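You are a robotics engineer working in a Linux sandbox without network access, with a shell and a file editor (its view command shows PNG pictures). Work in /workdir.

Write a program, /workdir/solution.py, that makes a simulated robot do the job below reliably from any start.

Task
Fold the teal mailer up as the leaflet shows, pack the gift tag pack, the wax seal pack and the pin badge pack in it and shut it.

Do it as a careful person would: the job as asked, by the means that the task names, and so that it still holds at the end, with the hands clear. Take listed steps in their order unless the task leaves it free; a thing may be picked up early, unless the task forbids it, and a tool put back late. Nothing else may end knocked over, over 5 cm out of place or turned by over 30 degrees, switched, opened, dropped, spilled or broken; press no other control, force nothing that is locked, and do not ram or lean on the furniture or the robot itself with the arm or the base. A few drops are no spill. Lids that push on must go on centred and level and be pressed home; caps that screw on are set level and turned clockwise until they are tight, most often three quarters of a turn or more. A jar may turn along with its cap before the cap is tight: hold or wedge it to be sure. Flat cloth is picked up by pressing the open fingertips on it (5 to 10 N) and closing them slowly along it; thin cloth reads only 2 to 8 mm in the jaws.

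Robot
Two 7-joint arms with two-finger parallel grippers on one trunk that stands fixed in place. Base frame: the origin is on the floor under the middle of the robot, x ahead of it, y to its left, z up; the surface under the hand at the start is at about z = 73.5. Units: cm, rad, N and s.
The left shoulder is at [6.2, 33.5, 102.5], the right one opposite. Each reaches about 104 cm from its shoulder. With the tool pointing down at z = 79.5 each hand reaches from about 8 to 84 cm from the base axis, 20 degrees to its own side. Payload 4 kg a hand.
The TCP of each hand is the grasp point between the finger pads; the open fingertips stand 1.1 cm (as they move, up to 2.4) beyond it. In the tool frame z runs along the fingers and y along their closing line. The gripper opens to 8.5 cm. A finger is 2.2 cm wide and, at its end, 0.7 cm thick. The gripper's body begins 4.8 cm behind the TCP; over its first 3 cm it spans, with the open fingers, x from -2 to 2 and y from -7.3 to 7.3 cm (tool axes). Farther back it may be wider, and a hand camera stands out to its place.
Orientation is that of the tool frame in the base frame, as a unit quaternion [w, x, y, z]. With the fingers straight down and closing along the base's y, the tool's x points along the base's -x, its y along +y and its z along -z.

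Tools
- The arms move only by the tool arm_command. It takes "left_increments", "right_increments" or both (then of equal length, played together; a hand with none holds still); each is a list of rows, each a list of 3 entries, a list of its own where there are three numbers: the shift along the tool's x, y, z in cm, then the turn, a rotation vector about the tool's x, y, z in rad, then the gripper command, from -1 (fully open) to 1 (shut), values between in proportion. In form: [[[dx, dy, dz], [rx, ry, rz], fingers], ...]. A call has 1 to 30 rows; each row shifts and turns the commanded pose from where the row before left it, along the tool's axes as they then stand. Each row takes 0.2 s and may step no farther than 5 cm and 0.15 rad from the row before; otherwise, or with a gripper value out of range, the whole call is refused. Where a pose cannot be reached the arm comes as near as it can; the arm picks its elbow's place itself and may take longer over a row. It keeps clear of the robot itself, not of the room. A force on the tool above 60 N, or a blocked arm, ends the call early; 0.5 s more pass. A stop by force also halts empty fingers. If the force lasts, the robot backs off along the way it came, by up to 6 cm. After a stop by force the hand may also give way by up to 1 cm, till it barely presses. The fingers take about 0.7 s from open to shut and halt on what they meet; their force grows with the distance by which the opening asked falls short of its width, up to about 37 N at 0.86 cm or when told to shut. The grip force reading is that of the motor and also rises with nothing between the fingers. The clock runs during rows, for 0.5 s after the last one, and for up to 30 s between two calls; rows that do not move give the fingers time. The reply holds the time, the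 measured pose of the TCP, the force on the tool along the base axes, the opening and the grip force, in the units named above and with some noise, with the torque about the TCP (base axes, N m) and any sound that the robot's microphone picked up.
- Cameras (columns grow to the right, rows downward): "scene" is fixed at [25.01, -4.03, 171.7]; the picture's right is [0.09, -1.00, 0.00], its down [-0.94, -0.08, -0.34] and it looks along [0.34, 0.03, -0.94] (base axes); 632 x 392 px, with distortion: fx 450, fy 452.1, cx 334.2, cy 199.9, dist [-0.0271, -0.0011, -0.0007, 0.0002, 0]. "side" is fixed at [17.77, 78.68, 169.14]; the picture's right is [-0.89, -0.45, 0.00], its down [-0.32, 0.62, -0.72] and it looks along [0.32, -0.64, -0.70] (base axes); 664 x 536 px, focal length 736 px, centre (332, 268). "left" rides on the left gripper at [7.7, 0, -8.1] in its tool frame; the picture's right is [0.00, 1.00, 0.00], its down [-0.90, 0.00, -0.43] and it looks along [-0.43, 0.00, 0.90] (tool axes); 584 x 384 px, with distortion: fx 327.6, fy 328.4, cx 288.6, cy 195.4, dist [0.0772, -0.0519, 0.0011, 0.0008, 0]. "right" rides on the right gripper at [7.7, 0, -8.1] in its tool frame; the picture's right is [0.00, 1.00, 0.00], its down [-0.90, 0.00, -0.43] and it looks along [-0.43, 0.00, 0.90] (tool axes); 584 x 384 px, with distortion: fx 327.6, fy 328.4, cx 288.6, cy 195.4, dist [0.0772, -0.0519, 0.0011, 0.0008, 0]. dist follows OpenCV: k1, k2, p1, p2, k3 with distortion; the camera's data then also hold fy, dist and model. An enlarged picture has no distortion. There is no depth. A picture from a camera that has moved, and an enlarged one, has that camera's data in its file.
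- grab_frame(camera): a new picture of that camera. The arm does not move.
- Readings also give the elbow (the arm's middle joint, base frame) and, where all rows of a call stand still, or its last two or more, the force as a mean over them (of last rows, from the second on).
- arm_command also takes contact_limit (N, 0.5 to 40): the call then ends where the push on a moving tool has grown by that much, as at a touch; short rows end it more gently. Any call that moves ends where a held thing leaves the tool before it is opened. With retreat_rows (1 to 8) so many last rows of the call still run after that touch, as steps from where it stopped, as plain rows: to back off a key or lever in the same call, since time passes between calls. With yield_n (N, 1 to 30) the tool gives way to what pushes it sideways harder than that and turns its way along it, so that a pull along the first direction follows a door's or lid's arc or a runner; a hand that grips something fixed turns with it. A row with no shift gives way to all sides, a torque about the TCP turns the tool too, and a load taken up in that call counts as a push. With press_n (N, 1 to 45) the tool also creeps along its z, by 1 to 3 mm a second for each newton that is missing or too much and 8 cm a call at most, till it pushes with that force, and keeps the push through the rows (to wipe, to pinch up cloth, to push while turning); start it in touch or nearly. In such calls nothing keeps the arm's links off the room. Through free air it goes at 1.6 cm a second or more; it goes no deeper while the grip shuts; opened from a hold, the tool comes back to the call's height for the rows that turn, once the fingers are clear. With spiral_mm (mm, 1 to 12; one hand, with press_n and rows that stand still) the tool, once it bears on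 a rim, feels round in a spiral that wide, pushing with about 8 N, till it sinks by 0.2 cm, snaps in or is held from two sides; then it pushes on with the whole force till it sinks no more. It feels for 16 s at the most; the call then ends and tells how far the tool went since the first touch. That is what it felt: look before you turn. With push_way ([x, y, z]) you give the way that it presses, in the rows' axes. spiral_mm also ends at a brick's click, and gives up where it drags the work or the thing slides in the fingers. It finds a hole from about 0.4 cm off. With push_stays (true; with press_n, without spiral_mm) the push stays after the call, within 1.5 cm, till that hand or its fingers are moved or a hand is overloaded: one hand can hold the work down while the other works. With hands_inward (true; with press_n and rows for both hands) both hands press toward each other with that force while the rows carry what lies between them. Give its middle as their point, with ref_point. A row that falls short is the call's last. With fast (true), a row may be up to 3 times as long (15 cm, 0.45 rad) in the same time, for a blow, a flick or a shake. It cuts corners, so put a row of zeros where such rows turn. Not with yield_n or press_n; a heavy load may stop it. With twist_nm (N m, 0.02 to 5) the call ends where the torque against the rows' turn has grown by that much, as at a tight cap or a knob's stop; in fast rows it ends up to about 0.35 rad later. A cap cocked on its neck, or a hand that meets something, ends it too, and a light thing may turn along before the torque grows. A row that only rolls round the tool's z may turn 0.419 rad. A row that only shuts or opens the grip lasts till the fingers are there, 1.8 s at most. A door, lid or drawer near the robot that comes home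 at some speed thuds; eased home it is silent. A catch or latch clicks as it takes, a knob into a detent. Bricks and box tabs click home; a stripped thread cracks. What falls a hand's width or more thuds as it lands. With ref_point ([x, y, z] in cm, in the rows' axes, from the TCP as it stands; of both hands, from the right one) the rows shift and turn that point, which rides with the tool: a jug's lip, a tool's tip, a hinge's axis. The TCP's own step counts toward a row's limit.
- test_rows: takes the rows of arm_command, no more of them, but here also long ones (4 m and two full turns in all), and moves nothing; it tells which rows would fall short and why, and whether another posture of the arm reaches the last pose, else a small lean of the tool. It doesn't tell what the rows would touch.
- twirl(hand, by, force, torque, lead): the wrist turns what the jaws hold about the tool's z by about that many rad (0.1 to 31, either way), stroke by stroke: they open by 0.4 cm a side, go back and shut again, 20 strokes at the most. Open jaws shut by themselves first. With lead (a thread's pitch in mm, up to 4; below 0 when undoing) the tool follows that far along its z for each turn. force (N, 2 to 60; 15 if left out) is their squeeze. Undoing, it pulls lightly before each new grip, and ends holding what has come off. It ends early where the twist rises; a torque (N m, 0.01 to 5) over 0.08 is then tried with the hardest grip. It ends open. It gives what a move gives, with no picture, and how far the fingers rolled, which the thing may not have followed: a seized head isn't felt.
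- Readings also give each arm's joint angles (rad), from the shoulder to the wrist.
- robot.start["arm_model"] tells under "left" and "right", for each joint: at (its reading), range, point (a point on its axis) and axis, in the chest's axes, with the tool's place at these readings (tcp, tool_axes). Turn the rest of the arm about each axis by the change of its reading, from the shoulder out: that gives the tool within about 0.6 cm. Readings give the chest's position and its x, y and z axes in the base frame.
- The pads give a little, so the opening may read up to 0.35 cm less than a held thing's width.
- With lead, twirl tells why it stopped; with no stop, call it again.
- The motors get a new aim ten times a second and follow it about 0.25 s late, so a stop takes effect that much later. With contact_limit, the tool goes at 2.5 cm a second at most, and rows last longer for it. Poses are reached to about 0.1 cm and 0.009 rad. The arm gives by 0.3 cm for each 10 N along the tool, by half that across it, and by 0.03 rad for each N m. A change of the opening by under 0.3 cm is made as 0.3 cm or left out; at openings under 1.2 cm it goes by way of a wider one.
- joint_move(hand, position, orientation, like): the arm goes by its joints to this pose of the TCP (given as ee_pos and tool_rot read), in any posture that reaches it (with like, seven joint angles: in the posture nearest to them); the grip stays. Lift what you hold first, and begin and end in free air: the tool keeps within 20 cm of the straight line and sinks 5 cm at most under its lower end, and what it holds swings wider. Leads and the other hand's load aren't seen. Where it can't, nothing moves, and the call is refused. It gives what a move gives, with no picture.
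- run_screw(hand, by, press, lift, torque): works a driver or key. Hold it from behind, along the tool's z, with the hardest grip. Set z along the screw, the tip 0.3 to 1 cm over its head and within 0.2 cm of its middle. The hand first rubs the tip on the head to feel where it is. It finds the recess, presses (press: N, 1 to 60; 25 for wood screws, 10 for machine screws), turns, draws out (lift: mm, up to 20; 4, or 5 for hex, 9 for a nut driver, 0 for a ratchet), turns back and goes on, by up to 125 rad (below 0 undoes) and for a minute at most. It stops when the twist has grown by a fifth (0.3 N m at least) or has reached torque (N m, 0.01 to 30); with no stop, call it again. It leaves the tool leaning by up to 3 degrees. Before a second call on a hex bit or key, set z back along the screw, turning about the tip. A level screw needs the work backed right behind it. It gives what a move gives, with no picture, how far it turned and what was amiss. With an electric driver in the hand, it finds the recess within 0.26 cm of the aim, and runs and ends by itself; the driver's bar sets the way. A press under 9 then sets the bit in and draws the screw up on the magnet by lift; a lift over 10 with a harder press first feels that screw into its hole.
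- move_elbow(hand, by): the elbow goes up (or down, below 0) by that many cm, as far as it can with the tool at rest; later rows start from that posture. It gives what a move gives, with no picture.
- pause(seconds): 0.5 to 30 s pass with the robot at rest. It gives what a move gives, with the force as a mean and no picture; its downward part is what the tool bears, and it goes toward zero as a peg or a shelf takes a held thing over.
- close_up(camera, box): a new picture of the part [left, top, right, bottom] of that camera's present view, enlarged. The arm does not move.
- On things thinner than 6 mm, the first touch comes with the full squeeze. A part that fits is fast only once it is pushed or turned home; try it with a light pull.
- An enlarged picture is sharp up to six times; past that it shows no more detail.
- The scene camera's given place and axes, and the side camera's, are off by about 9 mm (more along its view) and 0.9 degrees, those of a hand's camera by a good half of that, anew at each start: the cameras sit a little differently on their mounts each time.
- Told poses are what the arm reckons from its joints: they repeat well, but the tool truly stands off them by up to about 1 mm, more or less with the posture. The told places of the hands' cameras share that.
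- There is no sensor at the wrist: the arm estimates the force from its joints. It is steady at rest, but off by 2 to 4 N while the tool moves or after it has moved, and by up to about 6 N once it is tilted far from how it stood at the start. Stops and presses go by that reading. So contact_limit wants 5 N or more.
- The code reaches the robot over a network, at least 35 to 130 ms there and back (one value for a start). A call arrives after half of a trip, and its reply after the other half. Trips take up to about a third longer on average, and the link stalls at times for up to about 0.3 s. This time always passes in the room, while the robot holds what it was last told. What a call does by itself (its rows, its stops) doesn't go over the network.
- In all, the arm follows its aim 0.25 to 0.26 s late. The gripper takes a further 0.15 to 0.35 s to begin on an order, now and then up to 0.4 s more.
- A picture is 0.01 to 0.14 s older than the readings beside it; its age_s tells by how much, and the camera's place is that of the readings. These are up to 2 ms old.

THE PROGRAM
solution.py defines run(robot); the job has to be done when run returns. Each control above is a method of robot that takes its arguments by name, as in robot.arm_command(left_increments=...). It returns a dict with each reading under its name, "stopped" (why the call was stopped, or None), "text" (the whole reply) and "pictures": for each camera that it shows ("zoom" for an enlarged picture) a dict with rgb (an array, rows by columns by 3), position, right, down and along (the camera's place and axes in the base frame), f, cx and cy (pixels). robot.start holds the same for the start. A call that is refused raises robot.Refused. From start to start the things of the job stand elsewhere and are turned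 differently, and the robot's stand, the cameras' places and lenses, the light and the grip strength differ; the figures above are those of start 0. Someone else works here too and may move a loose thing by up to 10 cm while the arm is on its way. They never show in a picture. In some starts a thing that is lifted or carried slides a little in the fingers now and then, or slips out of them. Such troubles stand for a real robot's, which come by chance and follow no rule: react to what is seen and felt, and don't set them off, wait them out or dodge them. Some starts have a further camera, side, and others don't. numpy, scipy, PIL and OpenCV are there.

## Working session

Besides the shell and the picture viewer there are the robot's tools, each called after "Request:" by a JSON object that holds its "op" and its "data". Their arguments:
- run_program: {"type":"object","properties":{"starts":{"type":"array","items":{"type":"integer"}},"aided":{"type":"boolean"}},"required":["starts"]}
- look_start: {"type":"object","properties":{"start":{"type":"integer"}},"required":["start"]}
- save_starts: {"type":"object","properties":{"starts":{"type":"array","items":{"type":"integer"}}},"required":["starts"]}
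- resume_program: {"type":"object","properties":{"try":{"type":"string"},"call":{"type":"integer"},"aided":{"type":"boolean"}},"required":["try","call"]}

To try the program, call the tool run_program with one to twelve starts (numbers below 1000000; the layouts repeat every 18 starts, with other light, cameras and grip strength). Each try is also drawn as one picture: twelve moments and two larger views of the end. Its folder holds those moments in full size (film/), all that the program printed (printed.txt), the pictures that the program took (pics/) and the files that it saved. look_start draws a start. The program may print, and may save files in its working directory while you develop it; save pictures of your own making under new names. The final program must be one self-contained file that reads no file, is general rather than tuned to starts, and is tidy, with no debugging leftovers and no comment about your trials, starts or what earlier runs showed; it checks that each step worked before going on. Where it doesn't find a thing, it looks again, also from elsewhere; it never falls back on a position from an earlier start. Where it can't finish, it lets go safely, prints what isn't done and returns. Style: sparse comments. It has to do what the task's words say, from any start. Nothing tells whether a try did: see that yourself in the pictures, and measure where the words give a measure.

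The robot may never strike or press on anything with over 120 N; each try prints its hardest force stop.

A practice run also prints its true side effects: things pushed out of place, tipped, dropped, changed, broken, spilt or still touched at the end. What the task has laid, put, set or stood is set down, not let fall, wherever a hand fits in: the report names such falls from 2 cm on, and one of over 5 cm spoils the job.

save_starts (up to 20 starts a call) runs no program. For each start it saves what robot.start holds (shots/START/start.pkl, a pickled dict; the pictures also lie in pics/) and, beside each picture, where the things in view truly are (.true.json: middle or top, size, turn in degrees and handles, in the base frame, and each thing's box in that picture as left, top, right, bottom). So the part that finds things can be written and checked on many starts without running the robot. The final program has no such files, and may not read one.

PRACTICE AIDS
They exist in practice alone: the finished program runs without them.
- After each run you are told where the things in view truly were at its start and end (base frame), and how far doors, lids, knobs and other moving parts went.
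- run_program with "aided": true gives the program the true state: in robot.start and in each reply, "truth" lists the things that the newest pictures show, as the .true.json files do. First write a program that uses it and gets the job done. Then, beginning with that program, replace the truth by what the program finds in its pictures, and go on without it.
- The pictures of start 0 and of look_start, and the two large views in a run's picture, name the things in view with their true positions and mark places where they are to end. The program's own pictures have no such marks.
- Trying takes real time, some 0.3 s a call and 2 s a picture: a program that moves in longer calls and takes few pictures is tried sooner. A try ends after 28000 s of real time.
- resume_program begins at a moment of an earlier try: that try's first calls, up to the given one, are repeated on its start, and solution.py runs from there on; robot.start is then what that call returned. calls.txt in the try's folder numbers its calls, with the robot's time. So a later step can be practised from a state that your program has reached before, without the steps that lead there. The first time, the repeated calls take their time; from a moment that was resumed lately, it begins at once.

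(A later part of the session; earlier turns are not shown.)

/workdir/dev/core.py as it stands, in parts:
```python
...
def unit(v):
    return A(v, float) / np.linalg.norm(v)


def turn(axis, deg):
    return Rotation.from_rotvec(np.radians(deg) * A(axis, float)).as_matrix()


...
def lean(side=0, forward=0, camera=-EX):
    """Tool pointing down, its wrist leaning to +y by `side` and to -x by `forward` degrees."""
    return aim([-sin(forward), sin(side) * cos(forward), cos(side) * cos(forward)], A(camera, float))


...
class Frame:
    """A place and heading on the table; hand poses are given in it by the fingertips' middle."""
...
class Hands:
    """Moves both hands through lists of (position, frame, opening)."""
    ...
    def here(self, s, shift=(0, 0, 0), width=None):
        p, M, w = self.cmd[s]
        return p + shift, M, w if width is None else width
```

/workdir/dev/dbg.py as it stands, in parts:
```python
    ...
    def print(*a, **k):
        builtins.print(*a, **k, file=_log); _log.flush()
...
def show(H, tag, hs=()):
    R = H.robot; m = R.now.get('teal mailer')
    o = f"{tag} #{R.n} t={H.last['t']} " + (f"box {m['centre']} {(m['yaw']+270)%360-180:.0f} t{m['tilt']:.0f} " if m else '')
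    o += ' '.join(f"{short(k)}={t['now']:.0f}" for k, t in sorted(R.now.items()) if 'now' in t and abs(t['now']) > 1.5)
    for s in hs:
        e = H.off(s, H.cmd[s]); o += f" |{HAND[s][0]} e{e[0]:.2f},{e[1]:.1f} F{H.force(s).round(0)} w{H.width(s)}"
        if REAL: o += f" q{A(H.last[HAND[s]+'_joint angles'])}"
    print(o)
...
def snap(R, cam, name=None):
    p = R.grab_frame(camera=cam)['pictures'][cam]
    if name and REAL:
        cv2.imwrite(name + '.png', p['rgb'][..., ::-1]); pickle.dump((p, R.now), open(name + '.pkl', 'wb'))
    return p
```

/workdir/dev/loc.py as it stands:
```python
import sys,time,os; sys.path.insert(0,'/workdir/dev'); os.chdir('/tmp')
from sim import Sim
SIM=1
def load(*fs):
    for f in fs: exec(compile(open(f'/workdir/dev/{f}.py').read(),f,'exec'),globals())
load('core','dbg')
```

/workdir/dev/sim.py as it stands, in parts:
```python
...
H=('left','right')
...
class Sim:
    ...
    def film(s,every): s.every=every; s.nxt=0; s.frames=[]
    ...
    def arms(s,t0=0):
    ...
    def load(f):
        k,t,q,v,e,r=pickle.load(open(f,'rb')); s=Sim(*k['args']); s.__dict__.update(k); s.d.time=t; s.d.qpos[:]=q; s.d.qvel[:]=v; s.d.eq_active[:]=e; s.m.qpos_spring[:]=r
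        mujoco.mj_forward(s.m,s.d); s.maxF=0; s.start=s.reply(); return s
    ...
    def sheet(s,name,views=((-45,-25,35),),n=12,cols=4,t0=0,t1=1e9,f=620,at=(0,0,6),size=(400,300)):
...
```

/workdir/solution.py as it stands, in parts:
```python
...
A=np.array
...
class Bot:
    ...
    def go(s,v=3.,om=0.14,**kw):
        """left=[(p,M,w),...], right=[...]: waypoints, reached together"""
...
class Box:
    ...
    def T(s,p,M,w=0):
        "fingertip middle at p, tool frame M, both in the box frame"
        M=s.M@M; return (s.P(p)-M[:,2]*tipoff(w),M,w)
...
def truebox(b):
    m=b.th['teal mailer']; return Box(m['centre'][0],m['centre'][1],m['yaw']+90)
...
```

View /workdir/start0/pics/000_scene.png

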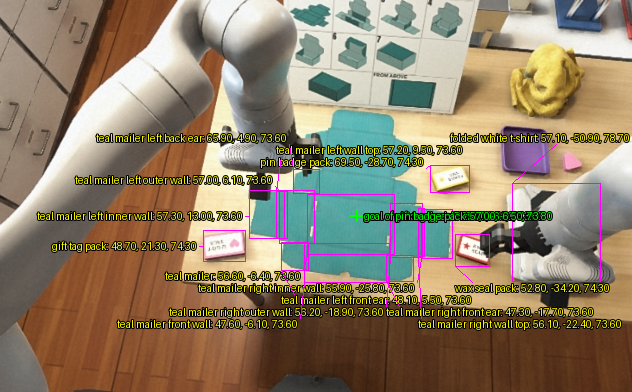

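```bash
cd /workdir; cat dev/t2.py; cat dev/rect.py; python -c "
import json
d=json.load(open('shots/9/pics/000_scene.true.json'))
for t in d if isinstance(d,list) else d.get('things',d): print(t)
" | cut -c1-400; ls v | head -50; ls runs/015_start9; cat runs/015_start9/printed.txt | head -30
```

```text
import sys,time,os; sys.path.insert(0,'/workdir/dev'); os.chdir('/tmp')
from sim import Sim
exec(open('/workdir/dev/lib0.py').read().split('import builtins')[0])
s=Sim((56.6,-6.4,-2)); t=time.time()
s.m.qpos_spring[s.m.joint('right outer wall').qposadr[0]]=np.radians(26); s.peak[s.J.index('right outer wall')]=np.radians(62); s.tick(50)
b=Bot(s); B=truebox(b); ML=rx(-25)@DOWN
def TA(y,z,tilt,w,x=0):
    "inner finger's pad tip edge at (y,z), right side"
    M=rx(tilt)@DOWN; return B.T(A([x,y,z])-M[:,1]*w/2,M,w)
def AB(a,c):
    d=A(a)-c; return TA(-a[0],a[1],np.degrees(np.arctan2(d[1],-d[0])),np.hypot(*d))
b.go(left=[B.T([0,6,15],ML,0),B.T([0,6,0.4],ML,0)],right=[TA(-26,12,30,0),TA(-23.5,3,30,0)],v=5)
b.go(left=[(None,)]*2,press_n=15,push_stays=True); b.st('press'); s.film(.1)
W=[TA(-9.33-r*np.cos(np.radians(a))-1.2,r*np.sin(np.radians(a)),30,w) for a,r,w in((20,11.5,3),(35,11,6),(50,10.4,8.4),(65,10.2,8.4),(80,10.,8.4),(95,9.8,8.4),(110,9.8,8.4))]
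b.go(right=W,v=3); b.st('up',['right']); b.ang()
for a,c in (((6,8.3),(12.9,3.8)),((5.2,7),(10.6,3.4)),((5.2,5.6),(9.8,3.2)),((5.8,4.2),(9.55,3)),((6.9,3.2),(9.5,2.9)),((7.9,2.9),(9.5,2.9)),((8.55,2.9),(9.45,2.9))):
    b.go(right=[AB(a,c)]*2,v=1.5); b.ang(str(a)+b.last['text']+str(b.force('right')))
b.go(right=[TA(-7.5,3.2,0,3)]*3); b.ang()
s.sheet('/workdir/v/a.png',n=12,cols=4,t0=4.6,views=((-60,0,3),),at=(0,-10,7),f=800,size=(300,230)); print(time.time()-t)
import pickle,numpy as np,cv2,sys
A=np.array
def proj(c,P):
    d=P-A(c['position']); x=d@A(c['right']); y=d@A(c['down']); z=d@A(c['along']); x=x/z; y=y/z
    if c.get('dist') is not None:
        k1,k2,p1,p2,k3=c['dist']; r=x*x+y*y; g=1+k1*r+k2*r*r+k3*r**3
        x,y=x*g+2*p1*x*y+p2*(r+2*x*x),y*g+p1*(r+2*y*y)+2*p2*x*y
    return x*c['f']+c['cx'],y*c.get('fy',c['f'])+c['cy']
def rect(c,x0=20,x1=105,y0=-60,y1=45,s=3.1,z=73.5):
    X,Y=np.meshgrid(np.arange(x1,x0,-1/s),np.arange(y1,y0,-1/s),indexing='ij')
    u,v=proj(c,np.stack([X,Y,X*0+z],-1)); im=cv2.remap(c['rgb'],u.astype('f4'),v.astype('f4'),cv2.INTER_LINEAR)
    for x in range(30,x1,10): cv2.line(im,(0,int((x1-x)*s)),(8,int((x1-x)*s)),(255,255,0)); cv2.putText(im,str(x),(9,int((x1-x)*s)+3),0,.3,(255,255,0))
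    for y in range(-50,y1,10): cv2.line(im,(int((y1-y)*s),0),(int((y1-y)*s),8 if y else 25),(255,255,0))
    return im
if __name__=='__main__':
    ims=[]
    for i in range(18):
        s=pickle.load(open(f'shots/{i}/start.pkl','rb')); c=s['pictures']['scene']
        if i==0: print({k:v for k,v in c.items() if k!='rgb'})
        im=rect(c); cv2.putText(im,str(i),(40,30),0,.7,(255,0,0),2); ims.append(im)
    cv2.imwrite('v/m0.png',np.vstack([np.hstack(ims[i:i+6]) for i in (0,6,12)])[...,::-1])
{'name': 'teal mailer', 'centre': [49.4, -8.1, 73.6], 'size': [18.6, 11.8, 0.3], 'yaw': -95.0, 'tilt': 0, 'foot_top_z': [73.5, 73.8], 'box': [251, 207, 344, 315]}
{'name': 'gift tag pack', 'centre': [73.8, 13.2, 74.3], 'size': [8.8, 5.2, 1.6], 'yaw': 45.0, 'tilt': 0, 'foot_top_z': [73.5, 75.1], 'box': [327, 99, 360, 142]}
{'name': 'teal mailer inside', 'top': [49.8, -8.1, 73.8], 'size': [14.2, 9.1], 'yaw': -95.0}
{'name': 'wax seal pack', 'centre': [62.0, -32.3, 74.3], 'size': [7.0, 4.8, 1.6], 'yaw': 172.0, 'tilt': 0, 'foot_top_z': [73.5, 75.1], 'box': [395, 312, 433, 349]}
{'name': 'pin badge pack', 'centre': [77.8, -27.4, 74.3], 'size': [7.8, 4.4, 1.6], 'yaw': 72.0, 'tilt': 0, 'foot_top_z': [73.5, 75.1], 'box': [451, 245, 485, 289]}
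{'name': 'folded white t-shirt', 'centre': [57.1, -50.9, 78.7], 'size': [18.9, 22.9, 2.1], 'yaw': -90.0, 'tilt': 0, 'foot_top_z': [77.7, 79.7]}
{'name': 'teal mailer right inner wall', 'centre': [47.6, -27.4, 73.6], 'handles': [[47.3, -29.7, 73.6]], 'moves': 'turns', 'axis': [-1.0, 0.09, 0.0], 'pivot': [47.9, -24.3, 73.6], 'now': 0.0, 'shut_open': [90.0, 0.0], 'box': [306, 321, 371, 359]}
{'name': 'teal mailer right wall top', 'centre': [47.9, -24.0, 73.6], 'moves': 'turns', 'axis': [-1.0, 0.09, 0.0], 'pivot': [47.9, -23.6, 73.6], 'now': 0.0, 'shut_open': [90.0, 0.0], 'box': [304, 319, 358, 347]}
{'name': 'folded white t-shirt', 'centre': [57.7, -51.5, 76.6], 'size': [18.9, 22.9, 2.1], 'yaw': -89.0, 'tilt': 0, 'foot_top_z': [75.3, 77.8]}
{'name': 'folded white t-shirt', 'centre': [58.0, -51.1, 74.5], 'size': [18.9, 22.9, 2.1], 'yaw': -91.0, 'tilt': 0, 'foot_top_z': [73.3, 75.7]}
{'name': 'teal mailer right outer wall', 'centre': [48.2, -20.5, 73.6], 'moves': 'turns', 'axis': [-1.0, 0.09, 0.0], 'pivot': [48.5, -17.4, 73.6], 'now': -0.0, 'shut_open': [90.0, 0.0], 'box': [289, 288, 358, 346]}
{'name': 'teal mailer right back ear', 'centre': [57.2, -20.5, 73.6], 'handles': [[56.6, -22.5, 73.6]], 'moves': 'turns', 'axis': [-1.0, 0.09, 0.0], 'pivot': [57.6, -17.9, 73.6], 'now': 0.0, 'shut_open': [90.0, 0.0], 'box': [345, 274, 377, 310]}
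{'name': 'teal mailer left wall top', 'centre': [50.9, 7.8, 73.6], 'moves': 'turns', 'axis': [1.0, -0.09, 0.0], 'pivot': [50.8, 7.5, 73.6], 'now': 0.0, 'shut_open': [90.0, 0.0], 'box': [239, 179, 290, 203]}
{'name': 'teal mailer left front ear', 'centre': [41.6, 4.3, 73.6], 'handles': [[42.2, 6.3, 73.6]], 'moves': 'turns', 'axis': [1.0, -0.09, 0.0], 'pivot': [41.1, 1.7, 73.6], 'now': -0.0, 'shut_open': [90.0, 0.0], 'box': [219, 210, 250, 245]}
{'name': 'teal mailer left inner wall', 'centre': [51.2, 11.2, 73.6], 'handles': [[51.4, 13.6, 73.6]], 'moves': 'turns', 'axis': [1.0, -0.09, 0.0], 'pivot': [50.9, 8.2, 73.6], 'now': 0.0, 'shut_open': [90.0, 0.0], 'box': [230, 156, 288, 201]}
{'name': 'teal mailer left outer wall', 'centre': [50.5, 4.4, 73.6], 'moves': 'turns', 'axis': [1.0, -0.09, 0.0], 'pivot': [50.2, 1.2, 73.6], 'now': -0.0, 'shut_open': [90.0, 0.0], 'box': [239, 181, 304, 230]}
a.png
m0.png
m1.png
A_side.pkl
A_side.png
calls.txt
film
film.png
log.txt
pics
printed.txt
solution.py
```

```bash
cd /workdir; grep -n "getcwd\|variant\|def run" -A3 runs/015_start9/solution.py | head -30
cat > dev/e.py <<'EOF'
BACK, FRONT = 1, -1
def wallpt(k, th, h, y, out=0):
    return A([k * (5.9 + h * cos(th) + out * sin(th)), y, 0.15 + h * sin(th) - out * cos(th)])
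def flank(s, deg):
    return lean(s * deg, 0, [0, -s, 1])
def press(H, B, s, at, M, w=0, n=15):
    H.go({s: [B(A(at) + [0, 0, 3], M, w), B(A(at) + [0, 0, .3], M, w)]}, 4)
    H.go({s: [H.here(s)] * 3}, press_n=n, push_stays=True, push_way=(B.M @ M).T.dot(-EZ).tolist())
def lift_base(H, B):
    ML = lean(20, 0, [1, 0, 0]); MR = lean(0, 25)
    H.go({LEFT: [B([6, 10, 20], lean(10, 0, -EY)), B([10.8, 6, 14], ML)], RIGHT: [B([-14.5, -4, 14], MR)]}, 4.5); show(H, 'air', HAND)
    press(H, B, LEFT, [10.8, 6, 0.4], ML)
    def P(b):
        r = 18 - 0.5 * (b / 90) ** 1.5
        return B(A([5.9 - r * cos(b), -4, r * sin(b)]) + MR @ A([1.1, 0, 2.4]), MR)
    H.go({RIGHT: [B([-14.5, -4, -3], MR), B([-12.0, -4, -3.6], MR), P(0)] + [P(b) for b in range(8, 89, 8)]}); show(H, 'up', HAND)
    H.go({RIGHT: [P(b) for b in range(80, 30, -12)] + [B([-14, -4, 6], MR), B([-14, -8, 18], MR)]}, 4); show(H, 'down', HAND)
def hold_side(H, B, s):
    press(H, B, s, [0, s * 18.5, 0.9], flank(s, 40), 7)
def back_wall(H, B):
    H.go({LEFT: [H.here(LEFT, [0, 0, 1.5]), B([11, 14, 16], lean(30, 0, [1, -.3, 0]))], RIGHT: [B([-8, -14, 18], lean(-20, 0, [-.3, 1, 0]), 3)]}, 4.5); show(H, 'air', HAND)
    ML = flank(LEFT, 66)
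    H.go({LEFT: [B([9, 24, 12], ML, 8.5)], RIGHT: [B([0, -18.5, 9], flank(RIGHT, 40), 7)]}, 4)
    hold_side(H, B, RIGHT); show(H, 'pressed', HAND)
    def P(th, h, y, out): return B(wallpt(1, th, h, y, out) + [-4.25, 0, 0], ML, 8.5)
    H.go({LEFT: [P(30, 8.5, 19, 2), P(30, 8.2, 8, 2)]}); show(H, 'under', [LEFT])
    W = [P(*a) for a in ((42, 7.6, 7.8, 1.4), (55, 6.8, 7.5, 1), (70, 5.8, 7.3, .6), (85, 5, 7.2, .3), (100, 4.9, 7.2, .4), (115, 5, 7.2, .6), (130, 5.1, 7.2, .8), (142, 5.1, 7.2, .9))]
    H.go({LEFT: W}); show(H, '130', HAND)
    H.go({LEFT: W[-2:2:-1] + [P(60, 5.5, 7.3, 1.5)]}); show(H, 'rest', HAND)
def run(robot):
    R = Tap(robot); H = Hands(R); B = truebox(R)
    lift_base(H, B); back_wall(H, B)
EOF
cat > dev/t3.py <<'EOF'
exec(open('/workdir/dev/loc.py').read()); load('e')
for x in (49,):
    s=Sim((x,-4,0),edge=x-7.5); s.film(.1); run(s); print(s.arms(),s.maxF)
s.sheet('/workdir/v/a.png',n=12,cols=4,t0=s.d.time-12,views=((-15,50,18),),at=(4,0,7),f=560,size=(300,230))
EOF
time python dev/t3.py
```

```text
140:def run(robot):
141-    b=Bot(robot); B=truebox(b)
142-    (expA if B.o[0]<52 else expB)(b,B)
air #1 t=5.4 box [49.0, -4.0, 73.7] 0 t0  |l e0.02,0.1 F[0. 0. 0.] w0 |r e0.01,0.0 F[0. 0. 0.] w0
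up #4 t=12.3 box [54.7, -4.3, 79.5] 2 t84 bw=84 fw=21 lfe=-12 |l e0.10,0.2 F[ 6. -0. 16.] w0 |r e0.12,0.1 F[-3. -2.  1.] w0
down #5 t=15.1 box [50.2, -4.5, 76.7] 3 t30 bw=30 fw=7 low=2 |l e0.02,0.0 F[ 0.  0. 15.] w0 |r e0.06,0.0 F[-0. -0. -0.] w0
air #6 t=18.7 box [50.0, -4.5, 76.4] 3 t27 bw=30 fw=7 lid=-4 |l e0.00,0.0 F[-0.  0.  0.] w0 |r e0.00,0.0 F[-0. -0. -0.] w3.0
pressed #9 t=23.8 box [49.8, -4.5, 75.7] 2 t20 bw=29 fw=7 lid=-5 riw=10 rwt=-10 |l e0.08,0.1 F[-0.  0.  0.] w8.5 |r e0.00,0.0 F[-4. -0. 15.] w7.06
under #10 t=26.0 box [49.9, -4.5, 75.6] 2 t19 bw=29 fw=7 lid=-5 riw=10 rwt=-10 |l e0.11,0.1 F[-0.  0.  0.] w8.5
130 #11 t=28.2 box [49.3, -4.4, 75.2] 4 t15 bw=30 fw=-12 low=2 lid=-5 riw=2 rwt=-4 |l e0.22,0.4 F[ 6. -2.  6.] w8.49 |r e0.34,1.6 F[-8. -0. 15.] w7.1
rest #12 t=30.0 box [49.7, -4.4, 75.2] 3 t15 bw=29 fw=2 lid=-5 riw=8 rwt=-9 |l e0.09,0.1 F[-0.  0.  0.] w8.5 |r e0.21,0.1 F[-4.  0. 15.] w7.06
l: short 0.0@27.8 q6min 0.38 q7max 2.67 q4max 1.90; r: short 0.0@13.8 q6min 0.29 q7max 2.50 q4max 2.38; arm gap 20.4@12.4 22.123554650934768
real	0m5.233s
user	0m5.122s
sys	0m0.122s
```

View /workdir/v/a.png

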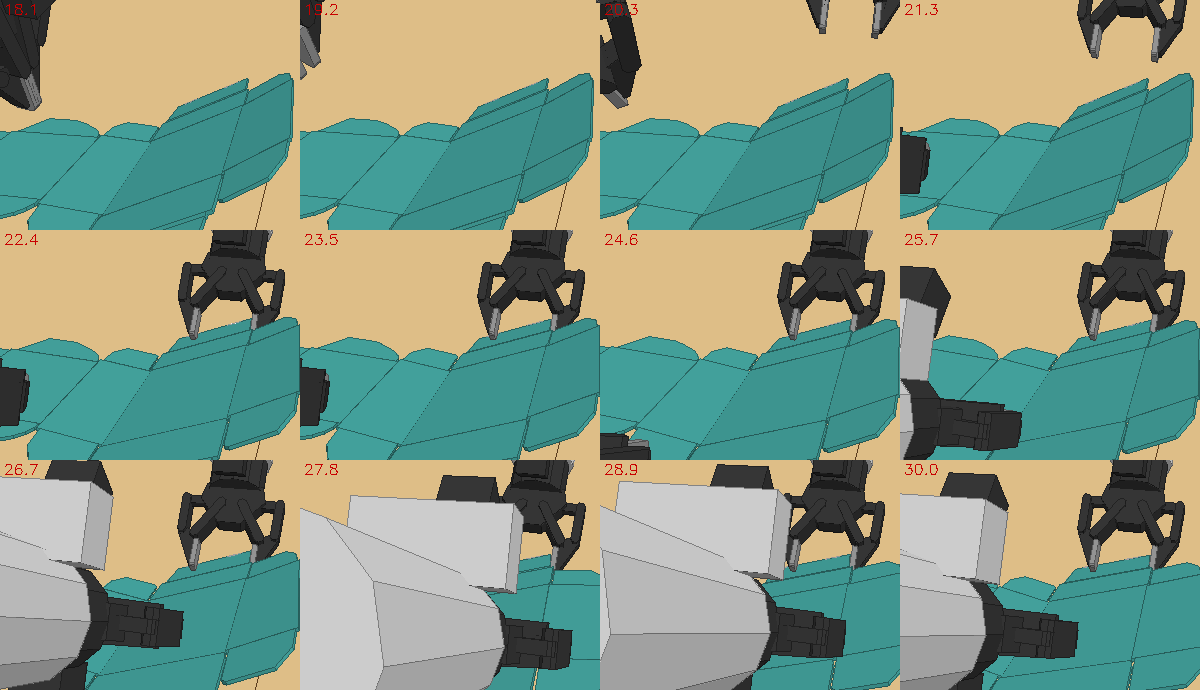

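```bash
cd /workdir; python - <<'EOF'
s=open('dev/e.py').read()
a=s.index("def back_wall"); b=s.index("def run")
s=s[:a]+'''def hinge_frame(R):
    t=R.th; p=A(t['back wall']['pivot']); yaw=truebox(R).yaw
    return Frame([p[0]-5.9*cos(yaw),p[1]-5.9*sin(yaw),73.5],yaw)
def back_wall(H, B):
    H.go({LEFT: [H.here(LEFT, [0, 0, 1.5]), B([11, 14, 16], lean(30, 0, [1, -.3, 0]))], RIGHT: [B([-8, -14, 18], lean(-20, 0, [-.3, 1, 0]), 3)]}, 4.5); show(H, 'air', HAND)
    snap(H.robot,'scene'); B=hinge_frame(H.robot); print(B.o,B.yaw)
    ML = flank(LEFT, 66); MR = flank(RIGHT, 40)
    H.go({LEFT: [B([9, 24, 12], ML, 8.5)], RIGHT: [B([1.6, -18.5, 9], MR, 5)]}, 4)
    H.go({RIGHT: [B([-2.2 + 7.9 * (1 - cos(a)) + 2.8, -18.5, 7.9 * sin(a) + 1.1], MR, 5) for a in (35, 25, 15, 5, 0)]})
    H.go({RIGHT: [H.here(RIGHT)] * 3}, press_n=15, push_stays=True, push_way=(B.M @ MR).T.dot(-EZ).tolist()); show(H, 'pressed', HAND)
    def P(th, h, y, out): return B(wallpt(1, th, h, y, out) + [-4.25, 0, 0], ML, 8.5)
    H.go({LEFT: [P(30, 8.5, 19, 2), P(30, 8.2, 8, 2)]}); show(H, 'under', [LEFT])
    W = [P(*a) for a in ((42, 7.6, 7.8, 1.4), (55, 6.8, 7.5, 1), (70, 5.8, 7.3, .6), (85, 5, 7.2, .3), (100, 4.9, 7.2, .4), (115, 5, 7.2, .6), (130, 5.1, 7.2, .8), (142, 5.1, 7.2, .9))]
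    H.go({LEFT: W}); show(H, '130', HAND)
    H.go({LEFT: W[-2:2:-1] + [P(60, 5.5, 7.3, 1.5)]}); show(H, 'rest', HAND)
'''+s[b:]
open('dev/e.py','w').write(s)
EOF
time python dev/t3.py
```

```text
air #1 t=5.4 box [49.0, -4.0, 73.7] 0 t0  |l e0.02,0.1 F[0. 0. 0.] w0 |r e0.01,0.0 F[0. 0. 0.] w0
up #4 t=12.3 box [54.7, -4.3, 79.5] 2 t84 bw=84 fw=21 lfe=-12 |l e0.10,0.2 F[ 6. -0. 16.] w0 |r e0.12,0.1 F[-3. -2.  1.] w0
down #5 t=15.1 box [50.2, -4.5, 76.7] 3 t30 bw=30 fw=7 low=2 |l e0.02,0.0 F[ 0.  0. 15.] w0 |r e0.06,0.0 F[-0. -0. -0.] w0
air #6 t=18.7 box [50.0, -4.5, 76.4] 3 t27 bw=30 fw=7 lid=-4 |l e0.00,0.0 F[-0.  0.  0.] w0 |r e0.00,0.0 F[-0. -0. -0.] w3.0
[49.31 -4.61 73.5 ] 3.0
pressed #10 t=24.4 box [49.3, -4.5, 73.7] 3 t0 bw=30 fw=7 lid=-4 |l e0.08,0.1 F[-0.  0.  0.] w8.5 |r e0.00,0.0 F[-0.  2. 14.] w5.01
under #11 t=26.6 box [49.7, -4.6, 74.4] 1 t5 bw=28 fw=7 llw=-12 low=-2 rbe=3 rfe=4 row=5 |l e0.27,0.5 F[0. 5. 1.] w8.51
130 #12 t=28.8 box [46.4, -5.8, 73.7] 10 t0 bw=86 fw=7 lbe=6 |l e0.17,0.2 F[3. 1. 2.] w8.51 |r e0.09,0.3 F[-2. -2. 15.] w5.01
rest #13 t=30.6 box [46.2, -5.9, 74.9] 10 t6 bw=38 fw=7 lbe=-4 llw=4 low=-2 lid=-2 rbe=2 row=3 rwt=2 |l e0.10,0.1 F[-0.  0. -0.] w8.5 |r e0.06,0.1 F[-0. -1. 13.] w5.01
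l: short 0.0@27.8 q6min 0.22 q7max 2.67 q4max 1.96; r: short 0.0@13.8 q6min 0.29 q7max 2.43 q4max 2.38; arm gap 20.4@12.4 28.624172947899424
real	0m6.688s
user	0m6.748s
sys	0m0.072s
```

View /workdir/v/a.png

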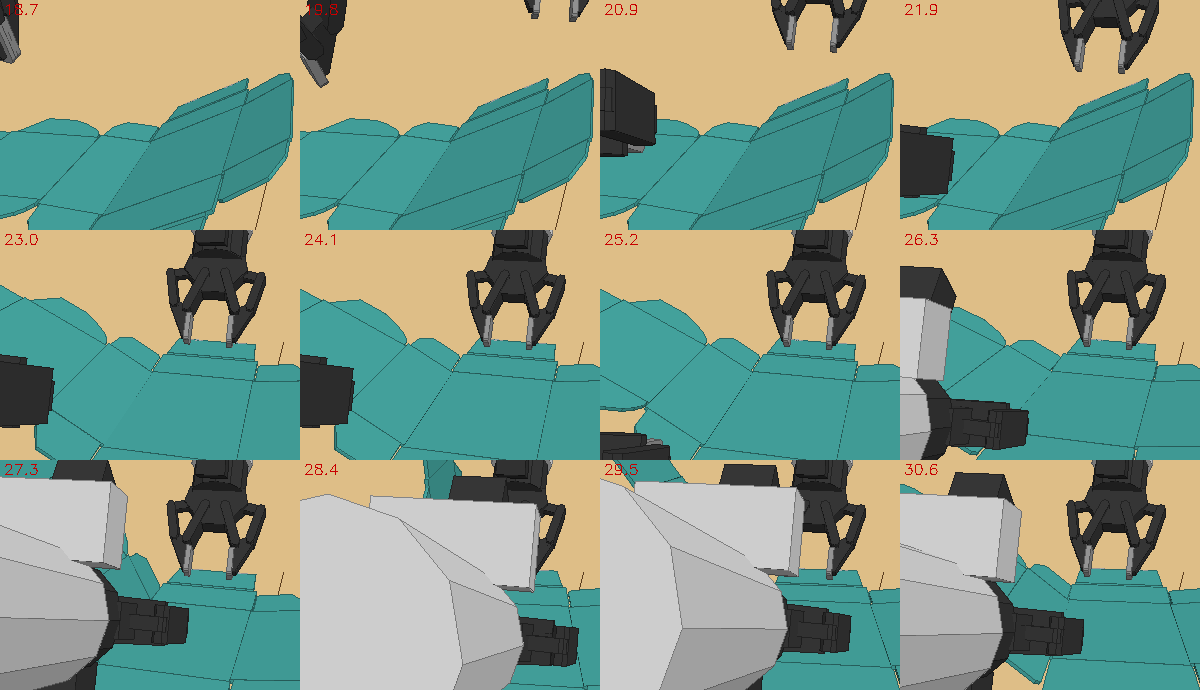

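```bash
cd /workdir; cp dev/e.py dev/e_p1.py; cat > dev/e.py <<'EOF'
BACK, FRONT = 1, -1
def wallpt(k, th, h, y, out=0):
    return A([k * (5.9 + h * cos(th) + out * sin(th)), y, 0.15 + h * sin(th) - out * cos(th)])
def flank(s, deg):
    return lean(s * deg, 0, [0, -s, 1])
def down(B, M): return (B.M @ M).T.dot(-EZ).tolist()
def press(H, B, s, at, M, w=0, n=15):
    H.go({s: [B(A(at) + [0, 0, 3], M, w), B(A(at) + [0, 0, .15], M, w)]}, 4)
    H.go({s: [H.here(s)] * 3}, press_n=n, push_stays=True, push_way=down(B, M))
def front_wall(H, B):
    R = H.robot; ML = lean(22); MR = lean(0, 25); y = -4.5
    H.go({LEFT: [B([3, 7.5, 12], ML)], RIGHT: [B([-14.5, y, 12], MR)]}, 4.5); show(H, 'air', HAND)
    press(H, B, LEFT, [3, 7.5, 0.55], ML)
    def P(th, h, up): return B(wallpt(FRONT, th, h, y, 0.15) + MR @ A([1.1, 0, up]), MR)
    W = [B([-14.5, y, -3], MR), B([-12.0, y, -3.6], MR)] + [P(th, 6.1, 2.4) for th in (0, 15, 30, 45, 60)]
    W += [P(75, 4.2, -.1), P(90, 4.4, -.1), P(105, 4.6, -.1), P(120, 4.4, 0), P(132, 4.0, 0)]
    H.go({RIGHT: W}); snap(R, 'scene'); show(H, 'over', HAND)
    for n in (12, 25, 45):
        H.go({RIGHT: [H.here(RIGHT)] * 6}, press_n=n, push_way=(B.M @ MR).T.dot(B.M @ unit([.35, 0, -1])).tolist()); show(H, f'n{n}', [RIGHT])
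    snap(R, 'scene', 'pressed')
    H.go({RIGHT: [P(120, 4.4, 0), P(90, 4.4, -.1), P(65, 4.4, -.1), B([-14, -10, 14], MR)]}); show(H, 'rest', HAND)
def pinch_front(H, B, s, th):
    M = lean(s * 15, 0, [0, -s, 0]); M = turn(EY, th - 90) @ M
    at = wallpt(FRONT, th, 3.2, s * 5)
    H.go({s: [H.here(s, [0, 0, 10]), B(at + [0, 0, 12], M, 4)]}, 4.5)
    H.go({s: [B(at - M[:, 2] * 4, M, 4), B(at, M, 4), B(at, M, 0)] + [B(at, M, 0)] * 3}); show(H, 'pinch', [s])
    return at, M
def side_wall(H, B):
    R = H.robot; s = RIGHT; snap(R, 'scene'); B = truebox(R); th = R.th['front wall']['now']
    at, M = pinch_front(H, B, -s, th)
    def rolled(a):
        T = turn(EX, s * a); o = A([0, -s * 9.33, 0]); return B(o + T @ (at - o), T @ M, 0)
    def TA(y, z, tilt, w):
        M = lean(s * tilt); return B(A([0, s * y, z]) + M[:, 1] * s * w / 2, M, w)
    def AB(a, c):
        d = A(a) - c; return TA(*a, np.degrees(np.arctan2(d[1], -d[0])), np.hypot(*d))
    H.go({-s: [rolled(4), rolled(10)], s: [TA(27, 12, 35, 0), TA(26, 1.6, 35, 0)]}); snap(R, 'scene', 'rolled'); show(H, 'rolled', HAND)
    H.go({s: [TA(21.3, 1.6, 35, 0)]})
    H.go({-s: [rolled(0)], s: [TA(20.5, 3.2, 35, 0)]}); show(H, 'hooked', HAND)
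    W = [TA(9.33 + r * cos(a) + 1.2, r * sin(a), 30, w) for a, r, w in ((35, 11, 3), (50, 10.4, 6), (65, 10.2, 8.4), (80, 10., 8.4), (95, 9.8, 8.4), (110, 9.8, 8.4))]
    H.go({s: W}); snap(R, 'scene', 'up'); show(H, 'up', HAND)
    for a, c in (((6,8.3),(12.9,3.8)),((5.2,7),(10.6,3.4)),((5.2,5.6),(9.8,3.2)),((5.8,4.2),(9.55,3)),((6.9,3.2),(9.5,2.9)),((7.9,2.9),(9.5,2.9)),((8.3,2.9),(9.48,2.9)),((8.65,2.9),(9.35,2.9))):
        H.go({s: [AB(a, c)] * 2}, 1.5); show(H, str(a), [s])
    snap(R, 'right', 'shut_r')
    H.go({s: [TA(7.5, 3.2, 0, 3)] * 4}); snap(R, 'scene', 'open'); show(H, 'open', HAND)
def run(robot):
    R = Tap(robot); H = Hands(R); B = truebox(R)
    front_wall(H, B); side_wall(H, B)
EOF
cat > dev/t3.py <<'EOF'
exec(open('/workdir/dev/loc.py').read()); load('e')
s=Sim((49.4,-8.1,-5),edge=41); s.film(.1); run(s); print(s.arms(),s.maxF)
s.sheet('/workdir/v/a.png',n=16,cols=4,t0=4,views=((-40,-35,18),),at=(-2,-5,5),f=520,size=(300,210))
EOF
time python dev/t3.py
```

```text
air #1 t=1.8 box [49.4, -8.1, 73.7] -5 t0  |l e0.08,0.1 F[0. 0. 0.] w0 |r e0.08,0.1 F[0. 0. 0.] w0
over #5 t=8.1 box [50.0, -8.2, 73.7] -2 t0 fw=116 |l e0.07,0.1 F[ 3. -0. 15.] w0 |r e0.23,0.1 F[-3.  0.  6.] w0
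n12 #6 t=9.9 box [50.1, -8.3, 73.7] -2 t0 fw=128 |r e0.00,0.0 F[-2.  0.  9.] w0
n25 #7 t=11.7 box [50.8, -8.3, 73.6] -1 t0 fw=136 lfe=-8 rfe=-8 |r e0.00,0.0 F[-2.  0. 24.] w0
n45 #8 t=13.5 box [51.8, -8.2, 73.6] -1 t0 fw=132 lfe=-2 rfe=-2 |r e0.00,0.0 F[-13.   0.  43.] w0
rest #10 t=15.9 box [52.2, -8.2, 73.7] 1 t0 fw=68 |l e0.06,0.1 F[ 2.  1. 15.] w0 |r e0.00,0.0 F[-0. -0. -0.] w0
pinch #13 t=22.0 box [51.9, -8.6, 74.3] 0 t3 fw=68 lbe=3 lfe=-2 llw=3 low=2 row=-2 |l e0.02,0.2 F[13. -2.  2.] w0.13
rolled #15 t=25.4 box [51.8, -8.0, 76.2] 1 t11 fw=68 lbe=4 lfe=-4 liw=2 llw=4 low=6 lwt=3 row=-2 |l e0.02,0.2 F[ 0. -0. -0.] w0.28 |r e0.09,0.0 F[-0. -0. -0.] w0
hooked #17 t=27.4 box [51.9, -8.0, 74.1] 2 t3 bw=2 fw=65 riw=21 row=2 rwt=23 |l e0.04,0.2 F[ 1.  1. -0.] w0.28 |r e0.06,0.0 F[-0. -1. -0.] w0
up #19 t=29.7 box [51.9, -8.0, 74.2] 2 t3 fw=66 low=-2 riw=8 rwt=11 |l e0.02,0.2 F[ 0.  0. -0.] w0.28 |r e0.08,0.0 F[ 0. -0. -0.] w8.4
(6, 8.3) #20 t=30.9 box [51.9, -8.0, 74.2] 1 t3 fw=65 low=-2 riw=8 rwt=11 |r e0.05,0.0 F[ 0. -0. -0.] w8.24
(5.2, 7) #21 t=31.9 box [51.9, -8.0, 74.2] 2 t3 fw=66 low=-2 riw=8 rwt=11 |r e0.05,0.0 F[ 0. -0. -0.] w6.49
(5.2, 5.6) #22 t=32.9 box [51.9, -8.0, 74.2] 2 t3 fw=66 low=-2 riw=8 rwt=11 |r e0.05,0.0 F[ 0. -0. -0.] w5.19
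(5.8, 4.2) #23 t=34.1 box [51.9, -8.0, 74.2] 2 t2 fw=66 low=-2 riw=8 rwt=11 |r e0.05,0.0 F[ 0. -0. -0.] w3.94
(6.9, 3.2) #24 t=35.2 box [51.9, -7.9, 74.2] 2 t2 fw=66 low=-3 riw=8 rwt=11 |r e0.05,0.0 F[ 0. -0. -0.] w2.62
(7.9, 2.9) #25 t=36.2 box [51.9, -7.9, 74.2] 2 t2 fw=66 low=-2 rbe=2 riw=8 rwt=11 |r e0.04,0.0 F[ 0. -0. -0.] w1.6
(8.3, 2.9) #26 t=37.2 box [51.9, -7.9, 74.2] 2 t2 fw=66 low=-3 riw=8 rwt=11 |r e0.05,0.0 F[ 0. -0. -0.] w1.18
(8.65, 2.9) #27 t=38.2 box [51.9, -7.9, 74.2] 2 t2 fw=66 low=-3 riw=8 rwt=11 |r e0.05,0.0 F[ 0. -0. -0.] w0.7
open #30 t=39.8 box [51.9, -7.9, 74.2] 2 t2 fw=66 low=-2 riw=8 rwt=11 |l e0.02,0.2 F[ 0.  0. -0.] w0.28 |r e0.05,0.0 F[ 0. -0. -0.] w3.0
l: short 0.0@0.2 q6min -0.29 q7max 2.63 q4max 2.19; r: short 0.0@14.0 q6min 0.26 q7max 2.82 q4max 2.43; arm gap 18.7@19.8 48.33789786773525
real	0m9.424s
user	0m8.958s
sys	0m0.247s
```

View /workdir/v/a.png

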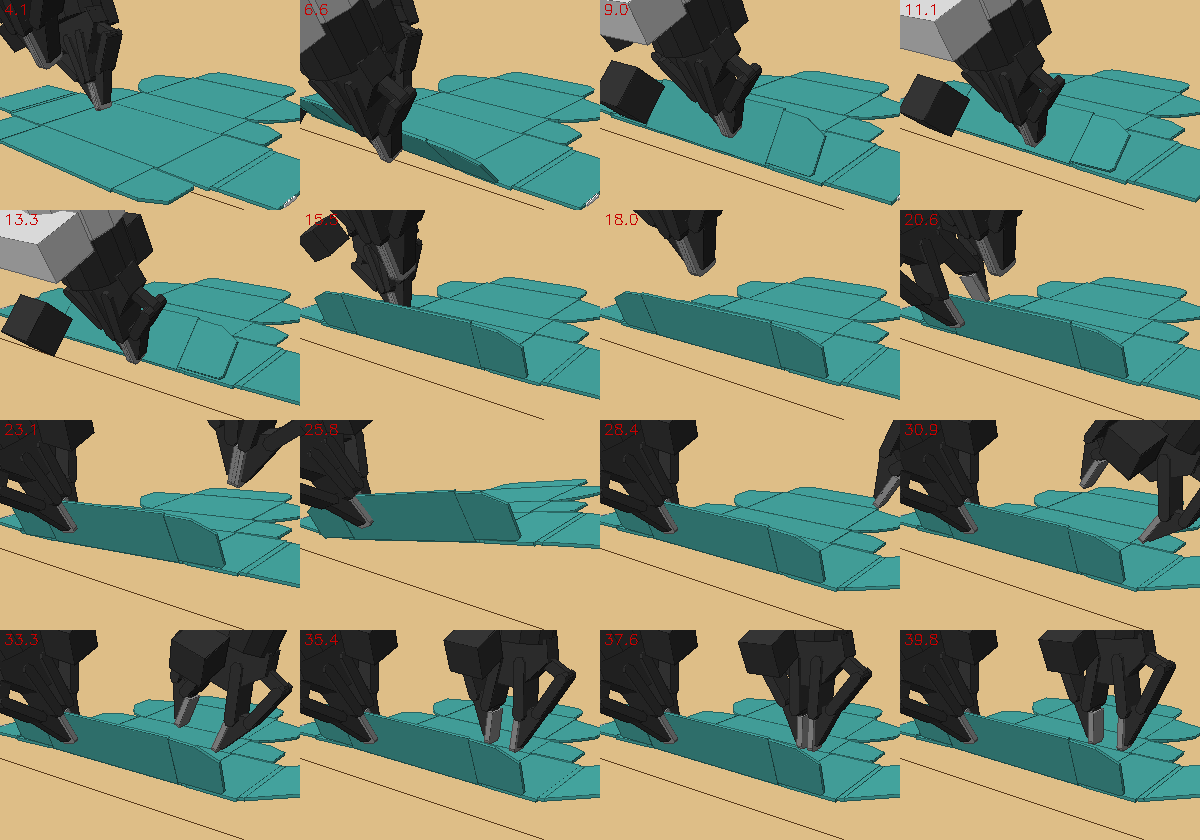

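```bash
cd /workdir; python - <<'EOF'
s=open('dev/e.py').read()
s=s.replace("press(H, B, LEFT, [3, 7.5, 0.55], ML)","press(H, B, LEFT, [3, 7.5, 0.55], ML, n=30)")
s=s.replace("P(120, 4.4, 0), P(132, 4.0, 0)]","P(122, 4.9, 0), P(138, 5.2, 0)]").replace("unit([.35, 0, -1])","unit([.15, 0, -1])")
a=s.index("    H.go({-s: [rolled(4)"); b=s.index("    H.go({s: W}); snap(R, 'scene', 'up')")
s=s[:a]+'''    MF = flank(s, 58)
    def K(y, z): return B([0, s * y, z], MF, 0)
    H.go({-s: [rolled(4), rolled(10)], s: [B([0, s * 22, 15], lean(s * 25, 0, [-.6, -s, 0])), K(26, 6)]}, 4); snap(R, 'scene', 'rolled'); show(H, 'rolled', HAND)
    H.go({s: [K(24, 1.3), K(15, 1.3)]})
    H.go({-s: [rolled(0)], s: [K(14.6, 1.6)]}); show(H, 'hooked', HAND)
    H.go({s: [K(9.33 + 5 * cos(a) + .7, 5 * sin(a) - .7) for a in (45, 60, 75, 90, 100)]}); show(H, 'pre', HAND)
    H.go({s: [K(14, 3), K(22, 5), B([0, s * 24, 10], lean(s * 35, 0, [-1, -s * .8, 0]), 3), TA(22, 7, 30, 6)]}, 4); show(H, 'rest', HAND)
    W = [TA(9.33 + r * cos(a) + 1.2, r * sin(a), 30, w) for a, r, w in ((35, 11, 8.4), (50, 10.4, 8.4), (65, 10.2, 8.4), (80, 10., 8.4), (95, 9.8, 8.4), (110, 9.8, 8.4))]
'''+s[b:]
open('dev/e.py','w').write(s)
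EOF
time python dev/t3.py | cut -c1-170
```

```text
air #1 t=1.8 box [49.4, -8.1, 73.7] -5 t0  |l e0.08,0.1 F[0. 0. 0.] w0 |r e0.08,0.1 F[0. 0. 0.] w0
over #5 t=8.1 box [49.7, -8.3, 73.7] -3 t0 fw=130 |l e0.04,0.1 F[ 2. -2. 31.] w0 |r e0.16,0.1 F[-3.  2.  3.] w0
n12 #6 t=9.9 box [49.8, -8.3, 73.6] -3 t0 fw=136 lfe=-8 rfe=-8 |r e0.00,0.0 F[-1.  1. 12.] w0
n25 #7 t=11.7 box [49.9, -8.3, 73.6] -2 t0 fw=143 lfe=-12 rfe=-12 |r e0.00,0.0 F[-4.  0. 24.] w0
n45 #8 t=13.5 box [52.2, -8.3, 73.6] -1 t0 fw=133 lfe=-6 rfe=-6 |r e0.00,0.0 F[-4. -0. 43.] w0
rest #10 t=15.9 box [52.3, -8.3, 73.7] -1 t0 fw=72 |l e0.08,0.2 F[ 0.  1. 30.] w0 |r e0.00,0.0 F[-0. -0. -0.] w0
pinch #13 t=22.0 box [52.0, -8.6, 74.3] -2 t3 fw=71 lbe=2 lfe=-3 llw=2 low=2 row=-2 |l e0.02,0.2 F[-13.   3.  -2.] w0.14
rolled #15 t=25.6 box [52.0, -8.1, 76.2] -1 t11 fw=72 lbe=4 lfe=-4 liw=3 llw=4 low=5 lwt=3 row=-2 |l e0.02,0.2 F[-0. -0. -0.] w0.28 |r e0.07,0.1 F[-0. -0. -0.] w0
hooked #17 t=28.2 box [52.0, -8.3, 74.4] -1 t2 fw=70 low=-2 lid=2 rfe=-9 riw=5 row=26 rwt=6 |l e0.02,0.3 F[0. 0. 0.] w0.28 |r e0.05,0.0 F[-0. -0. -1.] w0
pre #18 t=29.7 box [52.0, -8.1, 74.1] -1 t4 bw=4 fw=68 rfe=-11 row=96 |l e0.05,0.3 F[-1.  2. -1.] w0.28 |r e0.12,0.0 F[ 1. -2.  1.] w0
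rest #19 t=33.9 box [52.0, -8.1, 74.1] 0 t3 bw=2 fw=69 low=-2 rfe=-8 row=44 |l e0.02,0.1 F[ 0.  0. -0.] w0.28 |r e0.07,0.1 F[-0. -0. -0.] w6.0
up #21 t=35.9 box [52.0, -8.1, 74.1] 0 t4 bw=4 fw=68 rfe=-11 riw=21 row=89 rwt=30 |l e0.02,0.3 F[-0.  1. -1.] w0.28 |r e0.11,0.1 F[ 0. -1.  1.] w8.4
(6, 8.3) #22 t=37.1 box [52.1, -8.1, 74.1] 0 t3 bw=3 fw=68 low=-2 rfe=-11 riw=28 row=93 rwt=40 |r e0.09,0.1 F[-0. -1.  1.] w8.24
(5.2, 7) #23 t=38.1 box [52.0, -8.1, 74.1] 0 t3 bw=3 fw=69 low=-2 rfe=-11 riw=41 row=90 rwt=54 |r e0.09,0.1 F[ 0. -0.  2.] w6.49
(5.2, 5.6) #24 t=39.0 box [52.1, -8.1, 74.1] 0 t3 bw=3 fw=69 low=-2 rfe=-11 riw=52 row=86 rwt=65 |r e0.10,0.1 F[ 0. -0.  2.] w5.19
(5.8, 4.2) #25 t=40.2 box [52.1, -8.0, 74.1] 0 t3 bw=2 fw=70 low=-2 rbe=2 rfe=-11 riw=64 row=83 rwt=73 |r e0.11,0.1 F[-1. -1.  2.] w3.95
(6.9, 3.2) #26 t=41.4 box [52.1, -8.0, 74.2] 0 t3 fw=70 low=-2 rbe=2 rfe=-12 riw=78 rlw=2 row=85 rwt=79 |r e0.09,0.1 F[ 0. -0.  2.] w2.63
(7.9, 2.9) #27 t=42.4 box [52.1, -8.0, 74.2] 0 t3 fw=70 low=-2 rbe=2 rfe=-12 riw=89 rlw=2 row=89 rwt=85 |r e0.08,0.2 F[-0. -0.  1.] w1.62
   click
(8.3, 2.9) #28 t=43.4 box [52.1, -8.0, 74.1] 0 t3 bw=2 fw=70 low=-2 rbe=2 rfe=-12 riw=92 rlw=2 row=89 rwt=88 |r e0.07,0.2 F[-0. -0.  1.] w1.2
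(8.65, 2.9) #29 t=44.3 box [52.1, -8.1, 74.1] -1 t3 bw=2 fw=70 low=-2 rfe=-12 riw=95 row=90 rwt=86 |r e0.12,0.5 F[-1.  3.  2.] w0.95
open #32 t=45.9 box [52.1, -8.0, 74.1] 0 t3 bw=2 fw=70 low=-2 rbe=2 rfe=-10 riw=87 row=79 rwt=93 |l e0.02,0.2 F[ 0.  1. -0.] w0.28 |r e0.07,0.0 F[-0. -1.  0.] w3.0
l: short 0.0@0.2 q6min -0.15 q7max 2.63 q4max 2.12; r: short 0.0@14.0 q6min 0.28 q7max 2.76 q4max 2.43; arm gap 19.1@13.4 56.776154302575144
real	0m10.720s
user	0m10.728s
sys	0m0.108s
```

View /workdir/v/a.png

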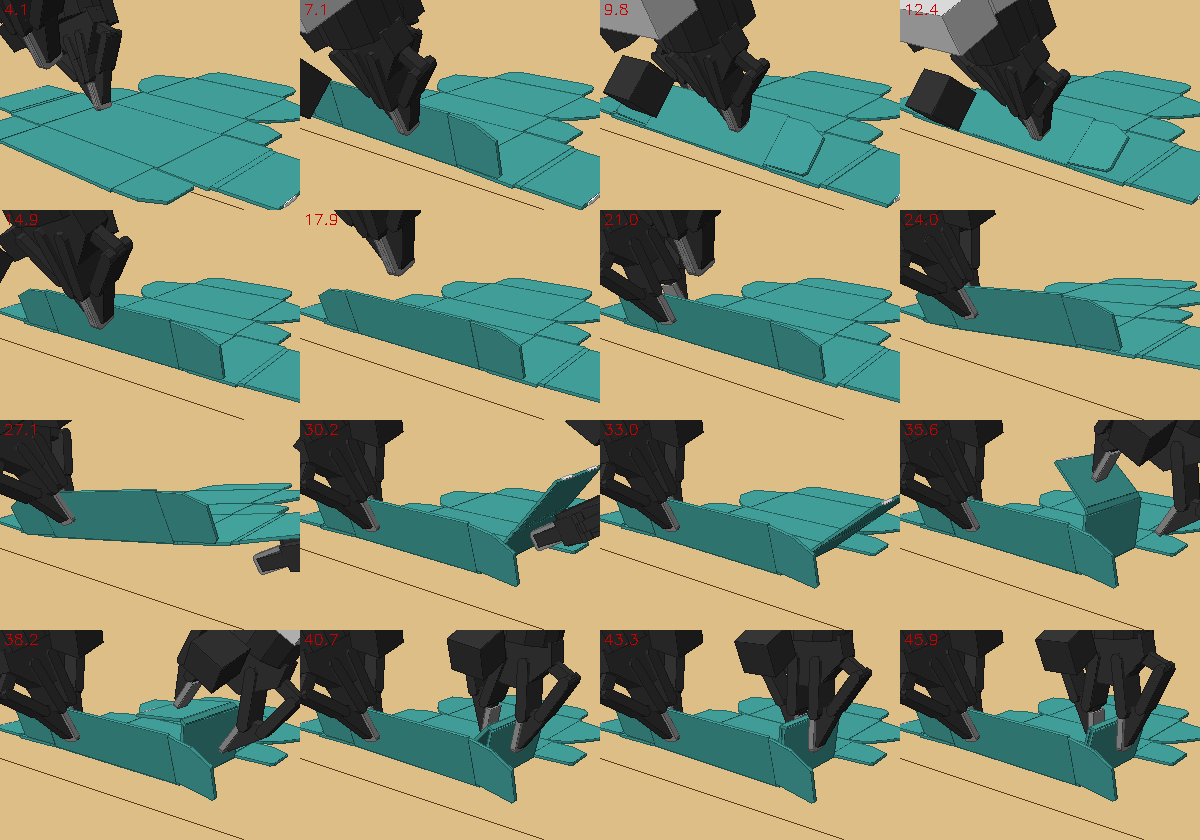

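```bash
cd /workdir; cat dev/core.py dev/dbg.py dev/e.py > solution.py
```

```text
(no output)
```

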